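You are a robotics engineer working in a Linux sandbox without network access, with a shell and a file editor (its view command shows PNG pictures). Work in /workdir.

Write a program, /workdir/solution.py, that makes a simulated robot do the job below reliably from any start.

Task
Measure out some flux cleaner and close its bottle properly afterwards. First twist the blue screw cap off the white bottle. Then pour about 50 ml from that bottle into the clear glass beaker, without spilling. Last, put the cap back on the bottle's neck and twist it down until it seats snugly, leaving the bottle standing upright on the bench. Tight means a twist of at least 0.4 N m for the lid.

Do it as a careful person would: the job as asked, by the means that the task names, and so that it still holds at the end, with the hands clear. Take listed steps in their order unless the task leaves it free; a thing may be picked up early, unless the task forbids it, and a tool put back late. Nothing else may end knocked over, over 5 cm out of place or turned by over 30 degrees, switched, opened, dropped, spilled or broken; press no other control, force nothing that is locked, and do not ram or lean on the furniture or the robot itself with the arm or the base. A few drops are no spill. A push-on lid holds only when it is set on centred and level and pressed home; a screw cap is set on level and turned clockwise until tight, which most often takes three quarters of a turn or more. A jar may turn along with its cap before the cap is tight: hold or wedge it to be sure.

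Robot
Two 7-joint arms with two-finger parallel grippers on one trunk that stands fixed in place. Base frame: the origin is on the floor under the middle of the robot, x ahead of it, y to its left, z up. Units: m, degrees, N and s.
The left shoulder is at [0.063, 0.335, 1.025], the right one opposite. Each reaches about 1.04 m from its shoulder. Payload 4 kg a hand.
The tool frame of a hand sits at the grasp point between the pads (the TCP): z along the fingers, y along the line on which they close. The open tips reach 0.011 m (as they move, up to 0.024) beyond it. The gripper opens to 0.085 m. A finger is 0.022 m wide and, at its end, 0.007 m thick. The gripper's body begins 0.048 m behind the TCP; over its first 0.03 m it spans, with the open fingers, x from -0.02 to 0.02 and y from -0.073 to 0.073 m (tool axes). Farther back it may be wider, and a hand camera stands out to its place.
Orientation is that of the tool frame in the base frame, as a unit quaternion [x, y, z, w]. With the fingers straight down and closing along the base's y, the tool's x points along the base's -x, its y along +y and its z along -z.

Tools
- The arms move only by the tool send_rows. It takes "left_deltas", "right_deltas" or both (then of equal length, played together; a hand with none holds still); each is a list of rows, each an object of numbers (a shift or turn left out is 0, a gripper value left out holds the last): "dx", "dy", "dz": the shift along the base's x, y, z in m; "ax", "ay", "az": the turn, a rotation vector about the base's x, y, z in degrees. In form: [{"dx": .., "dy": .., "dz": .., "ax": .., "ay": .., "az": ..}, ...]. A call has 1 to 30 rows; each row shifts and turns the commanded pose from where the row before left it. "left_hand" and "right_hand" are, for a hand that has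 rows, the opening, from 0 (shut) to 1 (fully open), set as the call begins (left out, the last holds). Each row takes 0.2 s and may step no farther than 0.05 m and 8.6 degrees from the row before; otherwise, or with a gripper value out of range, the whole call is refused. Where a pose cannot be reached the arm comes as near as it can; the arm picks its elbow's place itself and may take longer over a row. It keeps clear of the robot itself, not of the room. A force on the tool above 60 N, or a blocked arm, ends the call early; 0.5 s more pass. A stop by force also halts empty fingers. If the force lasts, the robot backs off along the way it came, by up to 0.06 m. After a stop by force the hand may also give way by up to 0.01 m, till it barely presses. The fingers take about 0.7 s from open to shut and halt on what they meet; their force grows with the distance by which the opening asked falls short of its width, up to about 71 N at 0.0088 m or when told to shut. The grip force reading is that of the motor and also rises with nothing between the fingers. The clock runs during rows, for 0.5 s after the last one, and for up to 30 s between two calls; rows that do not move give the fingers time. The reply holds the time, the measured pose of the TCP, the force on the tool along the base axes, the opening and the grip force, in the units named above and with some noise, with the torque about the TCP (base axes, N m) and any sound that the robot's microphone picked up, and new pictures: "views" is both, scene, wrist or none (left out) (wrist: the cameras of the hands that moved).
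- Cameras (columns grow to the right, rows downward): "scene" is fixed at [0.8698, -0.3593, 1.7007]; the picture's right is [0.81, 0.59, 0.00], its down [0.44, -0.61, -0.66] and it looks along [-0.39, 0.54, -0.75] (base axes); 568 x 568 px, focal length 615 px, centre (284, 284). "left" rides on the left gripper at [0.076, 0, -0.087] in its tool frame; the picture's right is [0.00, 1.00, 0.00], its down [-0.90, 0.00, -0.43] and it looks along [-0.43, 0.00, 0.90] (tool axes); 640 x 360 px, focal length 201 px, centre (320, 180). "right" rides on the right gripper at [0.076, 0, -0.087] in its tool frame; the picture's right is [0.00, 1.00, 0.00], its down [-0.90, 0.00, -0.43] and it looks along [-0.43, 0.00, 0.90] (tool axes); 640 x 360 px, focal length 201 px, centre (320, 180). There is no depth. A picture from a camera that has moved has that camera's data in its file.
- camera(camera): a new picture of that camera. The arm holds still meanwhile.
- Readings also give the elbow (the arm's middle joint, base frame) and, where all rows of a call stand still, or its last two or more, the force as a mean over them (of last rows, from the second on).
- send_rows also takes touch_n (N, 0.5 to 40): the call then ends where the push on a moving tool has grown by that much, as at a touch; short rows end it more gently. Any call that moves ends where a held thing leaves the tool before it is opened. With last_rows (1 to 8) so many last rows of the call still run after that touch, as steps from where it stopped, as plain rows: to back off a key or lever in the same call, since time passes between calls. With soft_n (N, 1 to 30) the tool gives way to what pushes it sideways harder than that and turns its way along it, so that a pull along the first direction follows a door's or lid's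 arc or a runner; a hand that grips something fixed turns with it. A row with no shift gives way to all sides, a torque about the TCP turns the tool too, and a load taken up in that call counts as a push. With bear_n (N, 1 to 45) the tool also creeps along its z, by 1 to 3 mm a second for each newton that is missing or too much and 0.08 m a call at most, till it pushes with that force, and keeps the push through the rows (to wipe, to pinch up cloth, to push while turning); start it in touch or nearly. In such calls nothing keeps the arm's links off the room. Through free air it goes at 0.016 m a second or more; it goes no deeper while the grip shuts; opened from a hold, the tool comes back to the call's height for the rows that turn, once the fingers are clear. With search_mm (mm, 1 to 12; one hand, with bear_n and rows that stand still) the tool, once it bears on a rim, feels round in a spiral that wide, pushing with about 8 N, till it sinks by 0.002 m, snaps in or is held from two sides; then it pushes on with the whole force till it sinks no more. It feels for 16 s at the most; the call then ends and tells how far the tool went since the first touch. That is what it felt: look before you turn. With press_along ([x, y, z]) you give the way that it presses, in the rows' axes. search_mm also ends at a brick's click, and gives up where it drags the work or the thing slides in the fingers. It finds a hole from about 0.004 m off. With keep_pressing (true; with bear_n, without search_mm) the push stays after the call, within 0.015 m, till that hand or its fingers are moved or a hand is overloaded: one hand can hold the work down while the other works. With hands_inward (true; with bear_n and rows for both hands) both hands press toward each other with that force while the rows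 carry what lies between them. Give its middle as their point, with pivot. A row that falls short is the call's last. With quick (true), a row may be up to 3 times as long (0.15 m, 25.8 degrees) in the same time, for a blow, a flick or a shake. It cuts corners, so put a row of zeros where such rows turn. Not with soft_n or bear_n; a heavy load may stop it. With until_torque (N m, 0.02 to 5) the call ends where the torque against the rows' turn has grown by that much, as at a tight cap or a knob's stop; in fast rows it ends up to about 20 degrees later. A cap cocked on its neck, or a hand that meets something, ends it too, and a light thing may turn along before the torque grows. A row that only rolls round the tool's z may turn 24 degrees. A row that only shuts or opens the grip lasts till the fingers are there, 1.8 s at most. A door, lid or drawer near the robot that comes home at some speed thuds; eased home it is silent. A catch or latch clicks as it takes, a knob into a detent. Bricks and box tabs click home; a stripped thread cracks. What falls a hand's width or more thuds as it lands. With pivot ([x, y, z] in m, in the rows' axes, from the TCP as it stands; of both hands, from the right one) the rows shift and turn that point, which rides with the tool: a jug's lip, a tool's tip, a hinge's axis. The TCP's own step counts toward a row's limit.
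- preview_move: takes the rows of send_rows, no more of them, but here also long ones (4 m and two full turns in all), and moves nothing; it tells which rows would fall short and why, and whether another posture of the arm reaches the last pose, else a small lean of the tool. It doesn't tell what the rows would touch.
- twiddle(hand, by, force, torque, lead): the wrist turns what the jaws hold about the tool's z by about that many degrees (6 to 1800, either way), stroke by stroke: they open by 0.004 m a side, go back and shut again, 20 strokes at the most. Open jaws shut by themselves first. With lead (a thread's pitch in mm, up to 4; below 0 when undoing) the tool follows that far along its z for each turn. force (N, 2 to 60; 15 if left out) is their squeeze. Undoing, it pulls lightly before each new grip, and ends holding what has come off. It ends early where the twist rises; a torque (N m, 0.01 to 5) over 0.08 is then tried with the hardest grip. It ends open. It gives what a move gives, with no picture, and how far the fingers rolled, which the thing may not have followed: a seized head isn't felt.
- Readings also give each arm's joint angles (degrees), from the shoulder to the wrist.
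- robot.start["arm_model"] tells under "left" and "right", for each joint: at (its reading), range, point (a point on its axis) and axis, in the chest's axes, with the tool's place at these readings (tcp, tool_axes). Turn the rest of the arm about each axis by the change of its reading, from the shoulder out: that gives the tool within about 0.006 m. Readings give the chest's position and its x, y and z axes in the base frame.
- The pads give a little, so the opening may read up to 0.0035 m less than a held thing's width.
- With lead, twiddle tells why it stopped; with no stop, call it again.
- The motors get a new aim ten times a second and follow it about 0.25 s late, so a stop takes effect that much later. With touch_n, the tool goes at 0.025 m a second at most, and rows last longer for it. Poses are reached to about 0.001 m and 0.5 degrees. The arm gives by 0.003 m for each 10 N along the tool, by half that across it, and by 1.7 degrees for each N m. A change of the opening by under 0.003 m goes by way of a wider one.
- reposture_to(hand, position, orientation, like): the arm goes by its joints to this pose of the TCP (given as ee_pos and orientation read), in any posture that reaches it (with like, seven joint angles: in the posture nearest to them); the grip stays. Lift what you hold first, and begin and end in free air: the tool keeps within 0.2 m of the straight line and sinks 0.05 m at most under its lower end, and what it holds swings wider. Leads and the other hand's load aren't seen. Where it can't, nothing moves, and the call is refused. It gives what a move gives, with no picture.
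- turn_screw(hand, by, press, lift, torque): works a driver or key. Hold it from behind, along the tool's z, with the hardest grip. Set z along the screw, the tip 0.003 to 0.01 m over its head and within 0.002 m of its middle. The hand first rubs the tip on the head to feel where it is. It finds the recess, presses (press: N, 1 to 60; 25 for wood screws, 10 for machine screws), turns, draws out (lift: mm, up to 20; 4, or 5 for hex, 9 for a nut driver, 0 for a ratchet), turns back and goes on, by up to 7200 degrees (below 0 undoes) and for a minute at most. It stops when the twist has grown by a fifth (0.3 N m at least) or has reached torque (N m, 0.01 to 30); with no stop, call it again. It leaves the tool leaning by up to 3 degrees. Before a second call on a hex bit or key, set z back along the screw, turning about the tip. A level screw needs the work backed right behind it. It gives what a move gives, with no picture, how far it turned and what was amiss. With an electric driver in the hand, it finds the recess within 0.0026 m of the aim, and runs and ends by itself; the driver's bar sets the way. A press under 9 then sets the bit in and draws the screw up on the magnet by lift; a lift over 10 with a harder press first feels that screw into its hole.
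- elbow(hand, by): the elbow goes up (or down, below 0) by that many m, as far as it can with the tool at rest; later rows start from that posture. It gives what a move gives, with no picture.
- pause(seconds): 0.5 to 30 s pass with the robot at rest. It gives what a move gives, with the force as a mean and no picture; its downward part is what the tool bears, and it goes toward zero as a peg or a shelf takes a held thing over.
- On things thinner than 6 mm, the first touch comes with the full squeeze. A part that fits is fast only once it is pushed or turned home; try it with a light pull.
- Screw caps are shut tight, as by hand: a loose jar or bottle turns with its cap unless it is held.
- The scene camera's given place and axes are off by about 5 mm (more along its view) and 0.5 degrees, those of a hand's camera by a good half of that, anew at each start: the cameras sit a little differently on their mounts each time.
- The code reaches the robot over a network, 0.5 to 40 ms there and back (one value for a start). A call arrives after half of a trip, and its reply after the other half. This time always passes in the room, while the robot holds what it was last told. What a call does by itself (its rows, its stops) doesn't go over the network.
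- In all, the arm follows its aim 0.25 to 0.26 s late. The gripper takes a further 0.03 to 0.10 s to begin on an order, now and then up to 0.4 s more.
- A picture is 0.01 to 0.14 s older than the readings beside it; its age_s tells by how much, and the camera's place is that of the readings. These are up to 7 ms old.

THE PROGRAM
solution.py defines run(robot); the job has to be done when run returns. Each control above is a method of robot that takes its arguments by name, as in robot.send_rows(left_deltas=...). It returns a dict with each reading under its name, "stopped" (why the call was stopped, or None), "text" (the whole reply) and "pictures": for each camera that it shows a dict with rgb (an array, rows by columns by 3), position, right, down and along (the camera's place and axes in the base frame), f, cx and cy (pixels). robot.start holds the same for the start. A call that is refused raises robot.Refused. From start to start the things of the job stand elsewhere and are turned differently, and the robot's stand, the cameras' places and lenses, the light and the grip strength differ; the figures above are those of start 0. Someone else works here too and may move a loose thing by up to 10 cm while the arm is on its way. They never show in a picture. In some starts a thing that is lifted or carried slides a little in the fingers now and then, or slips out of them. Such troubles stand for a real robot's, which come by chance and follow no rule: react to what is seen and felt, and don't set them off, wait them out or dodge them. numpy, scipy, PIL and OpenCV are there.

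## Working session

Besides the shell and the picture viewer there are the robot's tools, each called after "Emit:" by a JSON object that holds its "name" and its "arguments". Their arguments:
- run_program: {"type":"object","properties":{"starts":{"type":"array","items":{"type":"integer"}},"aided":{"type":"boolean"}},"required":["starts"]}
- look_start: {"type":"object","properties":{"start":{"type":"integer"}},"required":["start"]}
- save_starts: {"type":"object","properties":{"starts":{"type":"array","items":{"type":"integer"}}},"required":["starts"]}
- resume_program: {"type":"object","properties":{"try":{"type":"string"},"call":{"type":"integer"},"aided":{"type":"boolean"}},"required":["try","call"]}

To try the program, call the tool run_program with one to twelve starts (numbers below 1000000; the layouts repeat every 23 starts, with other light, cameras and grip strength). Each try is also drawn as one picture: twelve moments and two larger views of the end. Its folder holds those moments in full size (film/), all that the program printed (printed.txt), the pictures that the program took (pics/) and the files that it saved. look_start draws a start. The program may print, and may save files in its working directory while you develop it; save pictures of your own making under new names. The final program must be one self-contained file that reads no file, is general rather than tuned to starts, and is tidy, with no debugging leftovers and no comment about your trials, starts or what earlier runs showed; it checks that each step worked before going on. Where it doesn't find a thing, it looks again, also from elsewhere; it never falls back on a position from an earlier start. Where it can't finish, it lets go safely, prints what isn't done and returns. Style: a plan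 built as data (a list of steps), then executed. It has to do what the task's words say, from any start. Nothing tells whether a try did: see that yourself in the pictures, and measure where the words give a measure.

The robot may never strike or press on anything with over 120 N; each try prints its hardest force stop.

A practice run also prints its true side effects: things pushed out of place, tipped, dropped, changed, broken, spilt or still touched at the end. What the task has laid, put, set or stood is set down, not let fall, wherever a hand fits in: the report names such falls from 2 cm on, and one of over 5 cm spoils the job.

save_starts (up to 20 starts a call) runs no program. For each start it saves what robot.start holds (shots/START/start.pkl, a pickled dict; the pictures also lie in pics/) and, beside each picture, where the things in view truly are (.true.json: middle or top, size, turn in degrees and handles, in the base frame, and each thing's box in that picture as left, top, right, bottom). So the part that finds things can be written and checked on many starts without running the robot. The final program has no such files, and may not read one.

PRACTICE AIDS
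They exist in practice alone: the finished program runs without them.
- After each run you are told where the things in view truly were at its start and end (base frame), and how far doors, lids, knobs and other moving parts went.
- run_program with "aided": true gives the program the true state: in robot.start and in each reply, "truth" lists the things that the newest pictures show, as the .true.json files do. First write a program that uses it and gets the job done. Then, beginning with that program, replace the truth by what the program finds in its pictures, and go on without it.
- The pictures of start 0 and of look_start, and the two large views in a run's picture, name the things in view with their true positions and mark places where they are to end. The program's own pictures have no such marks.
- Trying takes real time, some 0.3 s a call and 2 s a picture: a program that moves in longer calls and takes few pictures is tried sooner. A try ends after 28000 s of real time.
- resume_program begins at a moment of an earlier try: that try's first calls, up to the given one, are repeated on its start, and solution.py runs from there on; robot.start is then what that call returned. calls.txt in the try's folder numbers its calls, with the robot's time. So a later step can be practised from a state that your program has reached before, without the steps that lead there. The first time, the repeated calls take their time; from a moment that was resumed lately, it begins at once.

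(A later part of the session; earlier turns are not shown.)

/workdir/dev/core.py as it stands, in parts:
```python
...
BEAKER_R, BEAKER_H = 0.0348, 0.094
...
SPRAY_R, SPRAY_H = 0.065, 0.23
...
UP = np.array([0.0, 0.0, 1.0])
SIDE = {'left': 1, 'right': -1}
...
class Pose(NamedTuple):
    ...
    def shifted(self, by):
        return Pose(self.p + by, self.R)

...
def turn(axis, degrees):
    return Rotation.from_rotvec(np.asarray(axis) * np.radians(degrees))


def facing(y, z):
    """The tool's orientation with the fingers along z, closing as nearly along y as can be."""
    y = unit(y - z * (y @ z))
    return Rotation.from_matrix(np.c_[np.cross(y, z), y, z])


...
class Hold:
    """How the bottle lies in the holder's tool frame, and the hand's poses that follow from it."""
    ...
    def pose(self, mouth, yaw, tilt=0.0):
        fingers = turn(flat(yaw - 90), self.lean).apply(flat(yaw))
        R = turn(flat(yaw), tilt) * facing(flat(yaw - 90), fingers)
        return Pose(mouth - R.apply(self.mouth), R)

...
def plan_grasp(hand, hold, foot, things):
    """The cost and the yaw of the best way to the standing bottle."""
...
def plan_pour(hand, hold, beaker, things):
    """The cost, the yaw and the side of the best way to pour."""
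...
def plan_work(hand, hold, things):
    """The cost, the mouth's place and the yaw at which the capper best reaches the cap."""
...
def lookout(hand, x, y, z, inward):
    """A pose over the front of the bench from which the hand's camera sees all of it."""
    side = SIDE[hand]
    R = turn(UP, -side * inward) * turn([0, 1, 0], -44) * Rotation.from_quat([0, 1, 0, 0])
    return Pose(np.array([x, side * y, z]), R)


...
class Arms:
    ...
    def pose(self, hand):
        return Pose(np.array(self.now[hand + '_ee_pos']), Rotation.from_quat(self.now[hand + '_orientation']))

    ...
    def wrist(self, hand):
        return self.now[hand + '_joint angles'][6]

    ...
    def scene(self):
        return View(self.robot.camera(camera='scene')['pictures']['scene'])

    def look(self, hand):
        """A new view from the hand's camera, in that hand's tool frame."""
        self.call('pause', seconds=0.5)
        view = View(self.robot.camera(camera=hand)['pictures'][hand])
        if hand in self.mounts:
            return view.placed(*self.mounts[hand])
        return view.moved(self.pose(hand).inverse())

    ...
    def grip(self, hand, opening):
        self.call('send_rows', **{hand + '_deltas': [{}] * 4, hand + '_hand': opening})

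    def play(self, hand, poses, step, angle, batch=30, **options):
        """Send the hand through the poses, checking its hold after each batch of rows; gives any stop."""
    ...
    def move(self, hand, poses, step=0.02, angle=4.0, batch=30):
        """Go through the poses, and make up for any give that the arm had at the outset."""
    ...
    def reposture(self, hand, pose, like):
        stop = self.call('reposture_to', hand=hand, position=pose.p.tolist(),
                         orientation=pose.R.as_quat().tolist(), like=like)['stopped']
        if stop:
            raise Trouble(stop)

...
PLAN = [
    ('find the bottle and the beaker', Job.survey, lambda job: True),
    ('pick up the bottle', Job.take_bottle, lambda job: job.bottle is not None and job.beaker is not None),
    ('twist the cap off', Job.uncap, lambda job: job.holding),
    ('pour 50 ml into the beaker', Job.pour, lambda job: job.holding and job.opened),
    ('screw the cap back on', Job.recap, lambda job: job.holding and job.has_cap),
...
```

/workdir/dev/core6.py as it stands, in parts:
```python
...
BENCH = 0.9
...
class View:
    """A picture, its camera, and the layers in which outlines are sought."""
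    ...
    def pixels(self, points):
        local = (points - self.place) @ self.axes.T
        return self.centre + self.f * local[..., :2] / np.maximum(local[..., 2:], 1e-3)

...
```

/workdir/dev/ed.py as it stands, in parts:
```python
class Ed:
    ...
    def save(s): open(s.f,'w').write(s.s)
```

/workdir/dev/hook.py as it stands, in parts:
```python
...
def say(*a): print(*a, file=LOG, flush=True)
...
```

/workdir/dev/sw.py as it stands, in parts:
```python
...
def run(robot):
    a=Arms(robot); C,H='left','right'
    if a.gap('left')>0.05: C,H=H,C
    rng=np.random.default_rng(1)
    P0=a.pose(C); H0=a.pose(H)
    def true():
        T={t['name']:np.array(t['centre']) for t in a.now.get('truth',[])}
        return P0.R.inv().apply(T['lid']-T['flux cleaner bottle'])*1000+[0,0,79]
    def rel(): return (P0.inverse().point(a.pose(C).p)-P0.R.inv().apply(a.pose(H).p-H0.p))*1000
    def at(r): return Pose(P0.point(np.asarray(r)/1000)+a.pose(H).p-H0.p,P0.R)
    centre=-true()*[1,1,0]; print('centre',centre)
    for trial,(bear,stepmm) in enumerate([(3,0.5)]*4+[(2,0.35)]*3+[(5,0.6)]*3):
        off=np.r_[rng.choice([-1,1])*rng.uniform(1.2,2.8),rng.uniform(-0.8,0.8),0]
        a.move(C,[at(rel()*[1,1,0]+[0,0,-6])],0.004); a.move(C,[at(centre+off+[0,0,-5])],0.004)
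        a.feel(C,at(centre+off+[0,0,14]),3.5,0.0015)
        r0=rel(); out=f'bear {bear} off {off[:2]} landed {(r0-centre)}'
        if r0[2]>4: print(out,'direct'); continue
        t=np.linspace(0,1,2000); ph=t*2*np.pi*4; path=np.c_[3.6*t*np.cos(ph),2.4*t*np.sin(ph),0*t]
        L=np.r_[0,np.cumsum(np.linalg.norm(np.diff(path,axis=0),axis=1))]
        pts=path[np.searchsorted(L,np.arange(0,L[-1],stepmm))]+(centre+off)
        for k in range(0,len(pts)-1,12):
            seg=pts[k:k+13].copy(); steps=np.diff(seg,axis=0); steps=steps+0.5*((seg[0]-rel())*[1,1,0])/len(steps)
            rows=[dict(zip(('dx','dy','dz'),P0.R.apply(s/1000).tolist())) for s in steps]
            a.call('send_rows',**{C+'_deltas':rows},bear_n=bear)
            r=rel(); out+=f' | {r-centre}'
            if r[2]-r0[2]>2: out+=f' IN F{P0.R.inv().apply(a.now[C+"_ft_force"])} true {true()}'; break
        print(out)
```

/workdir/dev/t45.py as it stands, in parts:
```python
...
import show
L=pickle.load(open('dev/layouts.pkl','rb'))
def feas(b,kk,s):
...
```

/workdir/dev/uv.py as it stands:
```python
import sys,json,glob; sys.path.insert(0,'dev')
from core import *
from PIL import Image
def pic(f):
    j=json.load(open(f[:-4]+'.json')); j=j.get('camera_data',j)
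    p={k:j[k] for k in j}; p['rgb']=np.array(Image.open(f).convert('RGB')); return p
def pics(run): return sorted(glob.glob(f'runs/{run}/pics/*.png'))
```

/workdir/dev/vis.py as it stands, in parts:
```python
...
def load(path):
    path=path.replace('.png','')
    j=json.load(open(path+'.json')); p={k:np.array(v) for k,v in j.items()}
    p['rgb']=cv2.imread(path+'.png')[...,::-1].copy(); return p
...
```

View /workdir/dev/m.png

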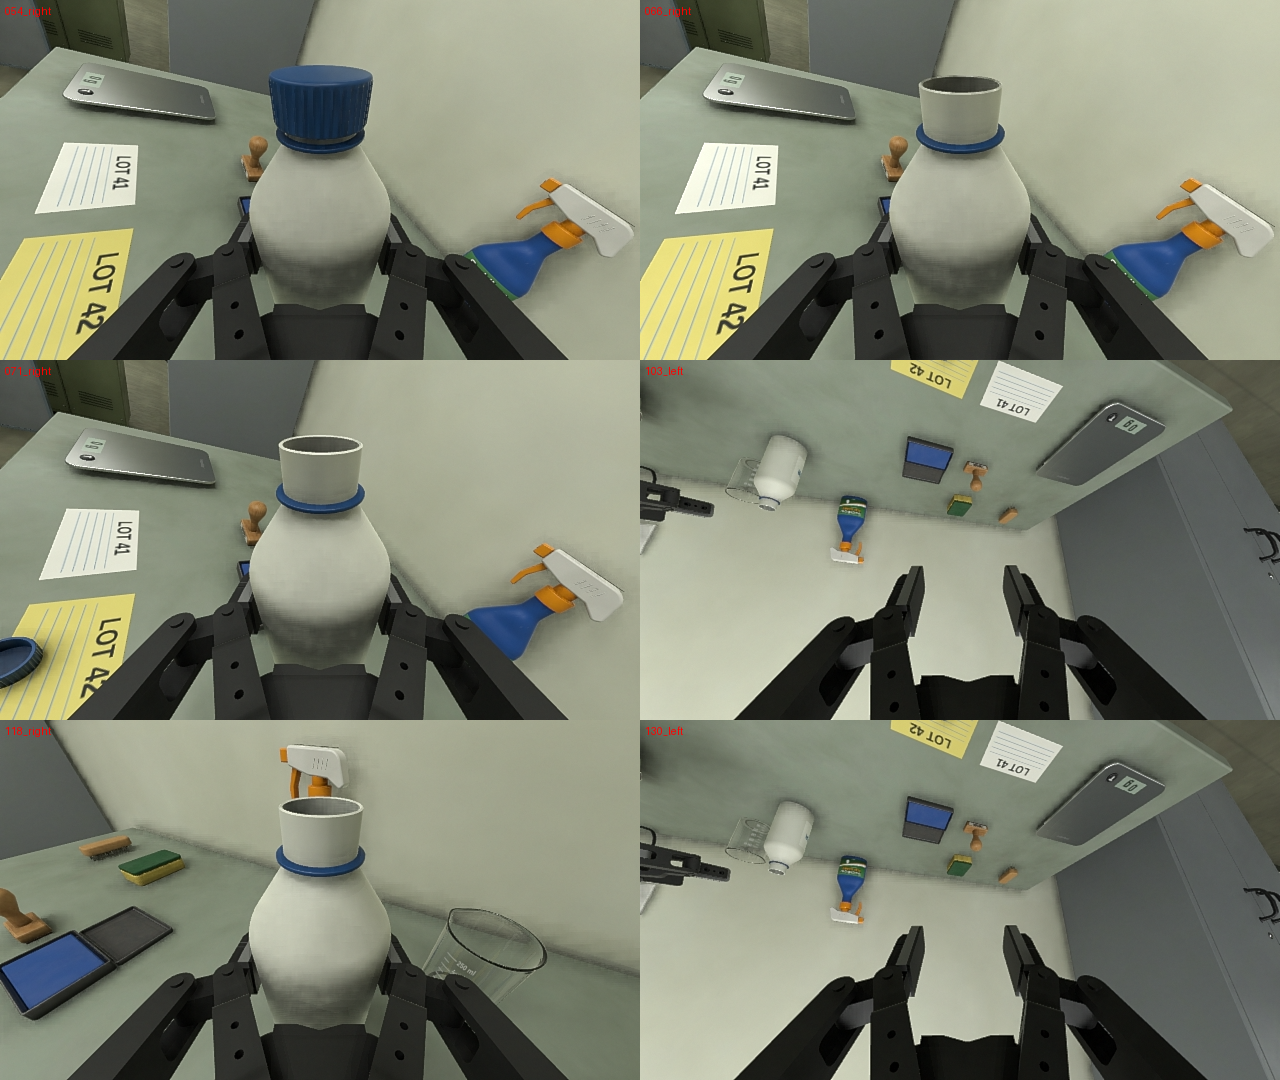

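View /workdir/dev/m2.png

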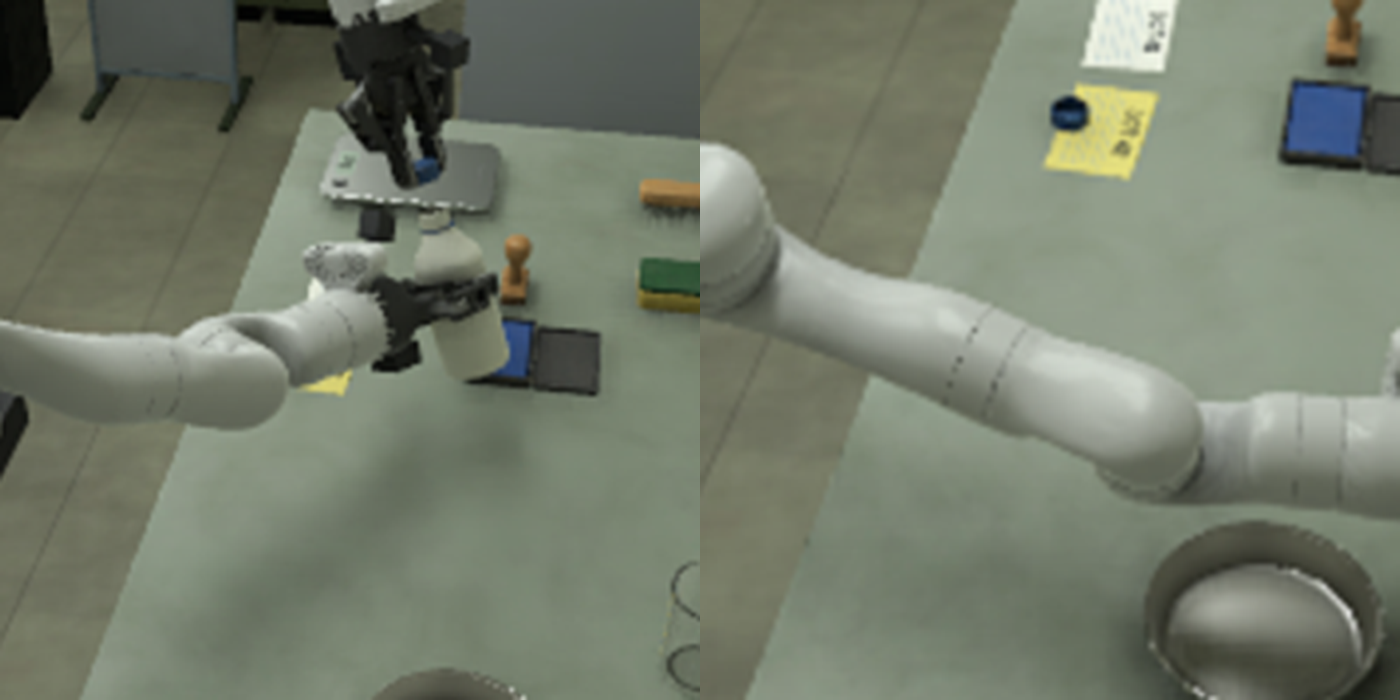

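```bash
cd /workdir && cat > dev/t47.py <<'EOF'
import sys; sys.path.insert(0,'dev')
from uv import *
import pickle
L=pickle.load(open('dev/layouts.pkl','rb')); print(type(L), len(L)); 
k=list(L)[0] if isinstance(L,dict) else 0
print(L[k])
tiles=[]
for run,n in (('029_start2010','0.56'),('029_start2003','0.71'),('028_start150','0.76'),('029_start2005','.71'),('029_start2006','.56'),('028_start151','.76')):
    p=pic(f'runs/{run}/pics/009_left.png'); v=View(p); im=p['rgb'].copy()
    for x in (0.45,0.5,0.55,0.6,0.65,0.7):
        px=v.pixels(np.array([[x,y,BENCH] for y in np.arange(-0.8,0.81,0.05)]))
        for q in px: cv2.circle(im,tuple(int(t) for t in q),1,(255,0,0) if round(x*100)%10==0 else (0,0,255),-1)
    cv2.putText(im,run+' '+n,(5,350),0,.6,(255,255,0),2); tiles.append(im)
Image.fromarray(np.vstack([np.hstack(tiles[i:i+2]) for i in(0,2,4)])).save('dev/m.png')
EOF
python dev/t47.py; cat dev/ed.py dev/fault2.py | head -80
```

```text
<class 'dict'> 23
{'flux cleaner bottle': array([0.701, 0.189, 0.9  ]), 'lab beaker': array([0.843, 0.031, 0.9  ]), 'flux cleaner spray bottle': array([1.11 , 0.241, 0.9  ])}
class Ed:
    def __init__(s,f): s.f=f; s.s=open(f).read()
    def rep(s,a,b):
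        assert s.s.count(a)==1,(s.s.count(a),a); s.s=s.s.replace(a,b)
    def between(s,a,b,new):
        assert s.s.count(a)==1,(s.s.count(a),a)
        i=s.s.index(a); j=s.s.index(b,i); s.s=s.s[:i]+new+s.s[j:]
    def save(s): open(s.f,'w').write(s.s)

# ---- fault injection: the bottle is laid on its side with its cap in a chosen direction
def drop(j):
    a = j.arms; h = j.holder
    FR = np.random.default_rng(int(np.asarray(a.robot.start['pictures']['scene']['rgb']).sum()))
    j.check_hold()
    opts = []
    for yaw in FR.permutation(np.arange(100, 261, 20)):
        for dx in (0.0, 0.04):
            m = j.bottle + [dx, 0, BODY_R] + 0.084 * flat(yaw)
            c, roll = plan_lying(h, j.hold, m, yaw, j.things())
            if c + crowding([j.hold.balls(j.hold.lying(m, yaw, roll))], j.things()) < np.inf: opts.append((m, yaw, roll))
    m, yaw, roll = opts[0]; at = j.hold.lying(m, yaw, roll); up = swung_up(h, at); say('FAULT lay', yaw)
    a.move(h, [a.pose(h).shifted(0.15 * UP)])
    ya = heading(up.p - SHOULDER[h]); mid = Pose(up.p, facing(flat(ya - 90), up.R.apply(UP)))
    a.move(h, [mid]); ang = np.degrees((mid.R.inv() * up.R).as_rotvec()[2])
    a.move(h, [Pose(mid.p, mid.R * turn(UP, ang * k / 4)) for k in (1, 2, 3, 4)])
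    j.lay_down(at)
    j.find_bottle_again(); j.take_bottle(); say('RECOVERED', j.holding); j.put_bottle_down()
PLAN[2:] = [('drop', drop, lambda j: j.holding), PLAN[-1]]Traceback (most recent call last):
  File "/workdir/dev/t47.py", line 9, in <module>
    p=pic(f'runs/{run}/pics/009_left.png'); v=View(p); im=p['rgb'].copy()
  File "/workdir/dev/uv.py", line 5, in pic
    j=json.load(open(f[:-4]+'.json')); j=j.get('camera_data',j)
                ~~~~^^^^^^^^^^^^^^^^
FileNotFoundError: [Errno 2] No such file or directory: 'runs/029_start2003/pics/009_left.json'
```

View /workdir/dev/m.png

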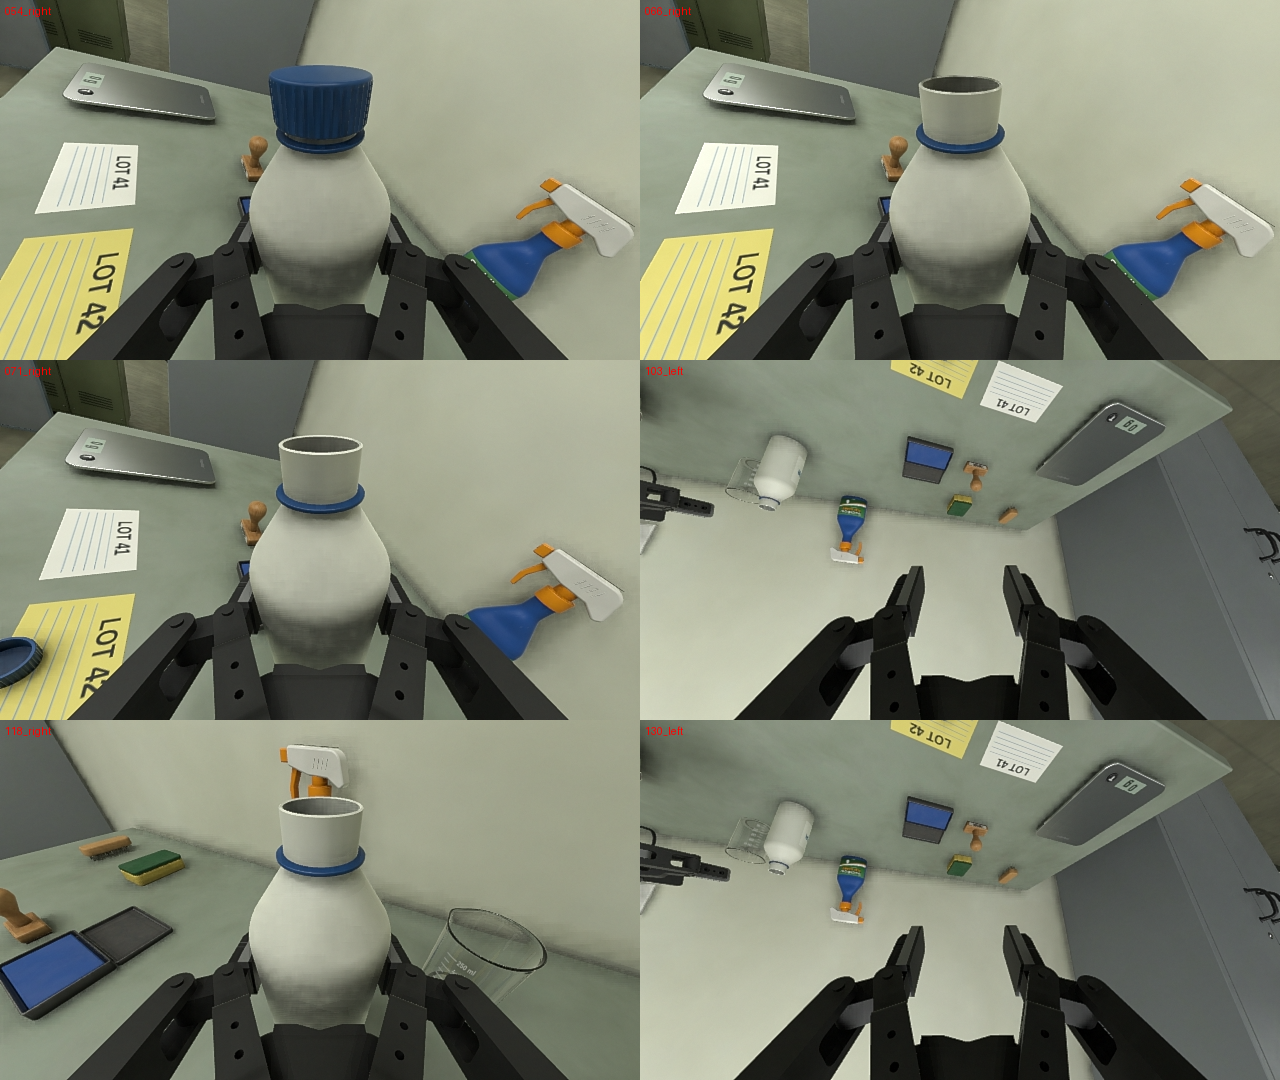

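```bash
cd /workdir && sed -i "s#p=pic(f'runs/{run}/pics/009_left.png')#p=pic([f for f in pics(run) if 'left' in f][2])#" dev/t47.py && python dev/t47.py && cat > dev/t48.py <<'EOF'
import sys; sys.path.insert(0,'dev')
from core import *
import pickle
L=pickle.load(open('dev/layouts.pkl','rb'))
for k,l in L.items():
    b,k_,s=l['flux cleaner bottle'],l['lab beaker'],l['flux cleaner spray bottle']
    th=[(s,SPRAY_R,SPRAY_H),(k_,BEAKER_R+.008,BEAKER_H+.002)]
    out=[]
    for h in SIDE:
        g=plan_grasp(h,Hold(),b,th)[0]; p=plan_pour(h,Hold(),k_,th[:1])[0]; w=plan_work(h,Hold(),th)
        out.append(f"{h} g {g:5.1f} p {p:5.1f} w {w[0]:4.1f} {w[1][0][:2].round(2)}")
    print(k,b[:2],k_[:2],' | '.join(out))
EOF
python dev/t48.py
```

```text
<class 'dict'> 23
{'flux cleaner bottle': array([0.701, 0.189, 0.9  ]), 'lab beaker': array([0.843, 0.031, 0.9  ]), 'flux cleaner spray bottle': array([1.11 , 0.241, 0.9  ])}
12 [0.701 0.189] [0.843 0.031] left g   0.3 p   0.0 w  0.5 [ 0.68 -0.3 ] | right g   0.0 p   0.0 w  0.5 [0.68 0.3 ]
11 [ 0.852 -0.071] [ 0.804 -0.281] left g   0.0 p   0.0 w  0.6 [ 0.68 -0.2 ] | right g   0.0 p   0.0 w  0.5 [0.68 0.3 ]
8 [0.892 0.23 ] [ 0.687 -0.012] left g   0.0 p   0.0 w  0.5 [ 0.68 -0.3 ] | right g   2.8 p   0.0 w  0.5 [0.68 0.3 ]
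10 [ 0.837 -0.059] [0.873 0.041] left g   7.3 p   0.5 w  0.5 [ 0.68 -0.3 ] | right g   0.9 p   0.0 w  0.5 [0.68 0.3 ]
16 [0.985 0.02 ] [0.842 0.113] left g   inf p   0.0 w  0.5 [ 0.68 -0.3 ] | right g   1.8 p   0.0 w  0.5 [0.68 0.3 ]
5 [0.651 0.014] [ 0.837 -0.073] left g   0.2 p   0.0 w  0.5 [ 0.68 -0.3 ] | right g   0.1 p   0.0 w  0.5 [0.68 0.3 ]
6 [0.814 0.093] [ 0.831 -0.052] left g   0.0 p   0.0 w  0.5 [ 0.68 -0.3 ] | right g   1.0 p   0.0 w  0.5 [0.68 0.3 ]
7 [0.731 0.2  ] [0.909 0.193] left g   0.1 p   0.1 w  0.5 [ 0.68 -0.3 ] | right g   0.0 p   0.4 w  0.5 [0.68 0.3 ]
18 [0.814 0.11 ] [ 0.78 -0.06] left g   0.0 p   0.0 w  0.5 [ 0.68 -0.3 ] | right g   0.4 p   0.0 w  0.5 [0.68 0.3 ]
19 [0.861 0.185] [ 0.827 -0.118] left g   0.0 p   0.0 w  0.5 [ 0.68 -0.3 ] | right g   0.0 p   0.0 w  0.5 [0.68 0.3 ]
2 [0.763 0.131] [ 0.779 -0.07 ] left g   0.0 p   0.0 w  0.5 [ 0.68 -0.3 ] | right g   0.0 p   0.0 w  0.5 [0.68 0.3 ]
14 [0.772 0.113] [0.928 0.052] left g   0.0 p   0.1 w  0.5 [ 0.68 -0.3 ] | right g   0.0 p   0.0 w  0.5 [0.68 0.3 ]
3 [ 0.757 -0.09 ] [ 0.954 -0.223] left g   0.0 p   inf w  0.5 [ 0.68 -0.3 ] | right g   0.0 p   0.0 w  0.5 [0.68 0.3 ]
21 [0.801 0.114] [ 0.801 -0.088] left g   0.0 p   0.0 w  0.5 [ 0.68 -0.3 ] | right g   0.0 p   0.0 w  0.5 [0.68 0.3 ]
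4 [0.632 0.268] [0.646 0.058] left g   0.7 p   0.2 w  0.5 [ 0.68 -0.3 ] | right g   0.0 p   0.0 w  0.5 [0.68 0.3 ]
1 [ 0.724 -0.019] [ 0.928 -0.022] left g   0.0 p   0.5 w  0.5 [ 0.68 -0.3 ] | right g   0.0 p   0.0 w  0.5 [0.68 0.3 ]
9 [0.84  0.088] [ 0.957 -0.022] left g   0.0 p   0.5 w  0.5 [ 0.68 -0.3 ] | right g   0.0 p   0.0 w  0.5 [0.68 0.3 ]
22 [0.641 0.014] [0.659 0.189] left g   0.2 p   0.4 w  0.5 [ 0.68 -0.3 ] | right g   0.1 p   0.0 w  1.2 [0.68 0.1 ]
15 [0.645 0.147] [0.801 0.002] left g   0.5 p   0.0 w  0.5 [ 0.68 -0.3 ] | right g   0.0 p   0.0 w  0.5 [0.68 0.3 ]
13 [0.781 0.057] [ 0.951 -0.126] left g   0.0 p   0.5 w  0.5 [ 0.68 -0.3 ] | right g   0.0 p   0.0 w  0.5 [0.68 0.3 ]
20 [0.853 0.337] [ 0.7   -0.028] left g   0.0 p   0.0 w  0.5 [ 0.68 -0.3 ] | right g   inf p   0.0 w  0.5 [0.68 0.3 ]
0 [0.782 0.13 ] [ 0.729 -0.005] left g   0.5 p   0.0 w  0.5 [ 0.68 -0.3 ] | right g   3.8 p   0.0 w  0.5 [0.68 0.3 ]
17 [0.812 0.227] [0.681 0.06 ] left g   0.0 p   0.1 w  0.5 [ 0.68 -0.3 ] | right g   2.2 p   0.0 w  0.5 [0.68 0.3 ]
```

View /workdir/dev/m.png

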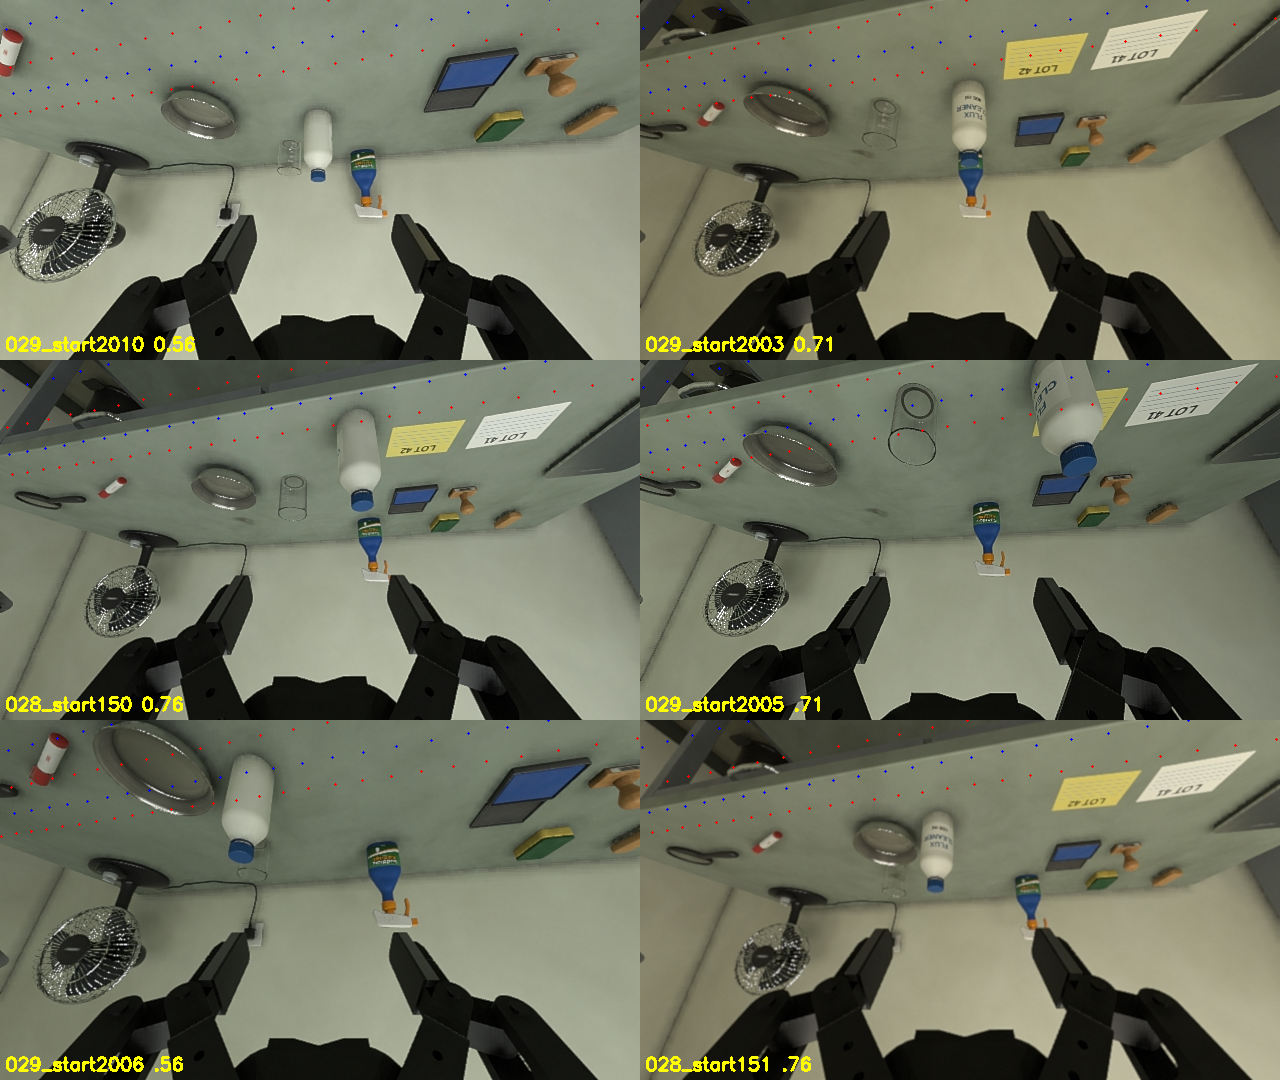

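```bash
cd /workdir && python - <<'EOF'
import pickle,glob
s=pickle.load(open(sorted(glob.glob('shots/*/start.pkl'))[0],'rb'))
for h in ('left','right'):
    m=s['arm_model'][h]
    print(h,[j['range'] for j in (m['joints'] if 'joints' in m else m) if isinstance(j,dict)] or m)
EOF
cat > dev/probe.py <<'EOF'

# ---- probe: can the hands meet face to face?
def meet(j):
    a = j.arms
    for h in SIDE: a.move(h, [lookout(h, 0.54, 0.25, 1.25, 10)], 0.04, 8.0); a.grip(h, 0.62)
    mid = np.array([0.66, 0, 1.2])
    for roll in (45, -45, 135):
        P = {}
        for h, r in (('left', roll), ('right', roll + 90)):
            z = np.array([0, -SIDE[h], 0.0]); R = facing(turn([0, 1, 0], r).apply([1.0, 0, 0]), z)
            if R.apply([1, 0, 0])[2] < 0: R = R * turn(UP, 180)
            P[h] = Pose(mid - 0.0155 * z, R)
            try:
                a.reposture(h, P[h].shifted(-0.07 * z), [-10, 30, 0, 90, SIDE[h] * 80, 80, 0])
            except Exception as e: say('REFUSED', h, e)
        a.grip('left', 0.36)
        for h in SIDE:
            stop = a.play(h, [P[h]], 0.008, 3.0)
            say(h, roll, stop, (a.pose(h).p - P[h].p) * 1000, a.now[h + '_joint angles'], a.now[h + '_ft_force'], a.now[h + '_elbow'])
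        a.grip('right', 0.36); say(a.now['text'])
        a.scene(); a.look('left'); a.look('right')
        for h in SIDE: a.play(h, [P[h].shifted(np.array([0, SIDE[h] * 0.08, 0]))], 0.02, 3.0)
        for h in SIDE: a.grip(h, 0.62)
PLAN[:] = [('meet', meet, lambda j: True)]
EOF
cat dev/core.py dev/hook.py dev/probe.py > solution.py
```

```text
left {'at': [28.06, 2.26, -2.43, 74.83, 0.09, 102.91, 149.53], 'range': [[-175.0, 175.0], [-126.0, 126.0], [-175.0, 175.0], [2.0, 145.0], [-175.0, 175.0], [-117.0, 117.0], [-175.0, 175.0]], 'point': [[0.06, 0.33, -0.1284], [0.0625, 0.3347, 0.0], [0.0728, 0.3365, 0.2102], [0.0769, 0.3271, 0.4204], [0.2488, 0.2186, 0.467], [0.3377, 0.1661, 0.4907], [0.3376, 0.1659, 0.3232]], 'axis': [[0.0, 0.0, -1.0], [0.4703, 0.8825, 0.0], [0.0348, -0.0185, 0.9992], [0.5073, 0.8618, -0.0017], [0.8402, -0.4942, 0.2234], [0.507, 0.862, -0.0001], [0.0, -0.0001, -1.0]], 'slides': [False, False, False, False, False, False, False], 'tcp': [0.3376, 0.1659, 0.1812], 'tool_axes': [[-1.0, -0.0001, 0.0], [-0.0001, 1.0, -0.0001], [0.0, -0.0001, -1.0]]}
right {'at': [32.16, 9.93, -5.78, 66.12, 1.02, 103.99, 142.39], 'range': [[-175.0, 175.0], [-126.0, 126.0], [-175.0, 175.0], [2.0, 145.0], [-175.0, 175.0], [-117.0, 117.0], [-175.0, 175.0]], 'point': [[0.06, -0.33, -0.1284], [0.0629, -0.3346, 0.0], [0.097, -0.3206, 0.2072], [0.1237, -0.2963, 0.4146], [0.2801, -0.1679, 0.4651], [0.3614, -0.105, 0.4907], [0.3613, -0.1048, 0.3233]], 'axis': [[0.0, 0.0, 1.0], [-0.5323, 0.8465, 0.0], [-0.1459, -0.0918, -0.985], [-0.6136, 0.7895, 0.0174], [-0.7687, -0.5921, -0.242], [-0.6102, 0.7922, 0.0], [-0.0001, -0.0001, 1.0]], 'slides': [False, False, False, False, False, False, False], 'tcp': [0.3613, -0.1048, 0.1812], 'tool_axes': [[-1.0, 0.0001, -0.0001], [0.0001, 1.0, 0.0001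], [0.0001, 0.0001, -1.0]]}
```

Emit:
{"name": "run_program", "arguments": {"starts": [0], "aided": true}}

```text
start 0: the program ran to its end; ended at 81 s after 51 calls; force stops 0; side effects: none; picture: runs/030_start0/film.png
truly, at the start (base frame, m): flux cleaner bottle middle [0.782, 0.13, 0.984], turned 20.0 degrees; lab beaker middle [0.729, -0.005, 0.947], turned -136.0 degrees
truly, at the end (base frame, m): flux cleaner bottle middle [0.782, 0.13, 0.984], turned 20.0 degrees; lab beaker middle [0.729, -0.005, 0.947], turned -136.0 degrees; lid middle [0.782, 0.13, 1.063], turned 20.0 degrees; steel parts dish middle [0.76, -0.152, 0.921], turned -90.0 degrees; lot card middle [0.71, 0.32, 0.9], turned -93.0 degrees; flux cleaner spray bottle trigger middle [1.06, 0.259, 1.08], turned to -0.0 degrees (shut 0.0, open 20.0)
truly, parts that move: flux cleaner spray bottle trigger turns from 0 (shut) to 20 (open) degrees: -0 at the start, -0 to -0 on the way, -0 at the end
Done: about 0 ml poured, cap tight, bottle standing.
```

```bash
cd /workdir && grep -v "^chest\|^time" runs/030_start0/log.txt | cut -c1-330 | head -70
```

```text
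    7 reposture left like [-10  30   0  90  80  80   0] got [-29.1, 59.9, -60.1, 61.9, -43.9, 68.8, 53.8]
    8 reposture right like [-10  30   0  90 -80  80   0] got [-31.2, 64.8, -71.7, 61.7, -32.0, 64.4, 138.0]
left 45 None [-0.6 -0.6  0.1] [-22.8, 59.6, -60.3, 62.8, -45.3, 61.8, 54.7] [-0.6, 0.0, -0.1] [0.3861, 0.4757, 1.2427]
right 45 None [ 0.1 -0.7 -1.3] [-25.0, 64.6, -71.8, 62.8, -32.7, 57.3, 138.8] [0.9, -0.4, -0.1] [0.3991, -0.4975, 1.2127]
left_ee_pos: [0.6594, 0.0149, 1.2001]
left_orientation: [0.654, -0.271, 0.269, 0.653]
left_ft_force: [0.2, -0.1, 0.5]
left_mean force: [0.15, -0.09, 0.0]
left_ft_torque: [-0.01, 0.02, -0.03]
left_finger_gap: 0.0306
left_gripper_force: 0.0
left_joint angles: [-22.8, 59.6, -60.3, 62.9, -45.3, 61.8, 54.7]
left_elbow: [0.3861, 0.4757, 1.2427]
right_ee_pos: [0.6602, -0.0162, 1.1987]
right_orientation: [0.27, 0.654, 0.653, -0.271]
right_ft_force: [0.5, 0.2, 0.3]
right_mean force: [-0.07, -0.19, 0.02]
right_ft_torque: [0.0, 0.03, -0.02]
right_finger_gap: 0.0307
right_gripper_force: 0.0
right_joint angles: [-25.0, 64.6, -71.8, 62.8, -32.7, 57.3, 138.8]
right_elbow: [0.3991, -0.4975, 1.2127]
right joints allow a turn about the tool's z of: [330.0, -80.0]
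    22 reposture left like [-10  30   0  90  80  80   0] got [-31.2, 64.8, -72.1, 61.6, -31.3, 64.3, 137.4]
    23 reposture right like [-10  30   0  90 -80  80   0] got [-28.1, 58.1, -55.6, 62.1, -48.1, 70.6, 55.8]
left -45 None [-0.5  0.7 -0.2] [-25.1, 64.6, -72.3, 62.7, -31.9, 57.3, 137.9] [-0.2, -0.2, -0.3] [0.3944, 0.4999, 1.2103]
right -45 None [0.5 0.5 0.5] [-21.7, 57.9, -55.9, 62.8, -49.5, 63.7, 56.5] [0.2, 0.0, -0.6] [0.385, -0.4666, 1.2535]
left_ee_pos: [0.6594, 0.016, 1.1997]
left_orientation: [-0.272, 0.655, -0.651, -0.272]
left_ft_force: [0.2, 0.4, -0.1]
left_mean force: [0.08, -0.14, -0.02]
left_ft_torque: [-0.02, -0.03, 0.02]
left_finger_gap: 0.0304
left_gripper_force: 0.1
left_joint angles: [-25.1, 64.6, -72.3, 62.7, -31.9, 57.2, 137.9]
left_elbow: [0.3982, 0.501, 1.2115]
right_ee_pos: [0.6605, -0.0151, 1.2005]
right_orientation: [0.654, 0.271, 0.27, -0.653]
right_ft_force: [0.7, 1.0, -0.2]
right_mean force: [-0.07, -0.09, -0.29]
right_ft_torque: [-0.01, 0.01, -0.01]
right_finger_gap: 0.0306
right_gripper_force: 0.0
right_joint angles: [-21.7, 57.9, -55.9, 62.8, -49.5, 63.7, 56.5]
right_elbow: [0.385, -0.4666, 1.2535]
right joints allow a turn about the tool's z of: [240.0, -170.0]
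    37 reposture left like [-10  30   0  90  80  80   0] got [-31.4, 65.3, -72.8, 61.9, -30.9, 64.0, 137.8]
    38 reposture right like [-10  30   0  90 -80  80   0] got [-28.0, 58.2, -55.5, 62.0, -48.1, 70.7, 55.8]
left 135 None [-1.1 -0.1  0.3] [-25.1, 64.7, -72.7, 62.9, -31.6, 56.9, 137.7] [0.8, 0.8, -0.4] [0.3976, 0.4998, 1.211]
right 135 None [-0.3  0.4 -0.3] [-21.7, 57.9, -55.9, 63.0, -49.6, 63.7, 56.7] [0.5, -0.6, -0.5] [0.3881, -0.4674, 1.2546]
left_ee_pos: [0.6589, 0.0157, 1.2002]
left_orientation: [-0.272, 0.655, -0.651, -0.271]
left_ft_force: [0.1, 0.1, -0.6]
left_mean force: [-0.01, -0.02, -0.07]
left_ft_torque: [0.02, 0.01, -0.05]
left_finger_gap: 0.0305
left_gripper_force: 0.0
left_joint angles: [-25.2, 64.7, -72.7, 62.9, -31.6, 56.9, 137.7]
left_elbow: [0.3994, 0.5005, 1.2104]
right_ee_pos: [0.6597, -0.0152, 1.1997]
right_orientation: [0.653, 0.271, 0.27, -0.653]
right_ft_force: [0.2, -0.8, -0.1]
right_mean force: [-0.12, -0.09, 0.1]
right_ft_torque: [-0.03, 0.02, -0.04]
right_finger_gap: 0.0306
right_gripper_force: 0.0
right_joint angles: [-21.8, 57.9, -55.9, 63.0, -49.6, 63.7, 56.7]
right_elbow: [0.3881, -0.4674, 1.2546]
right joints allow a turn about the tool's z of: [240.0, -170.0]
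END 81.3
```

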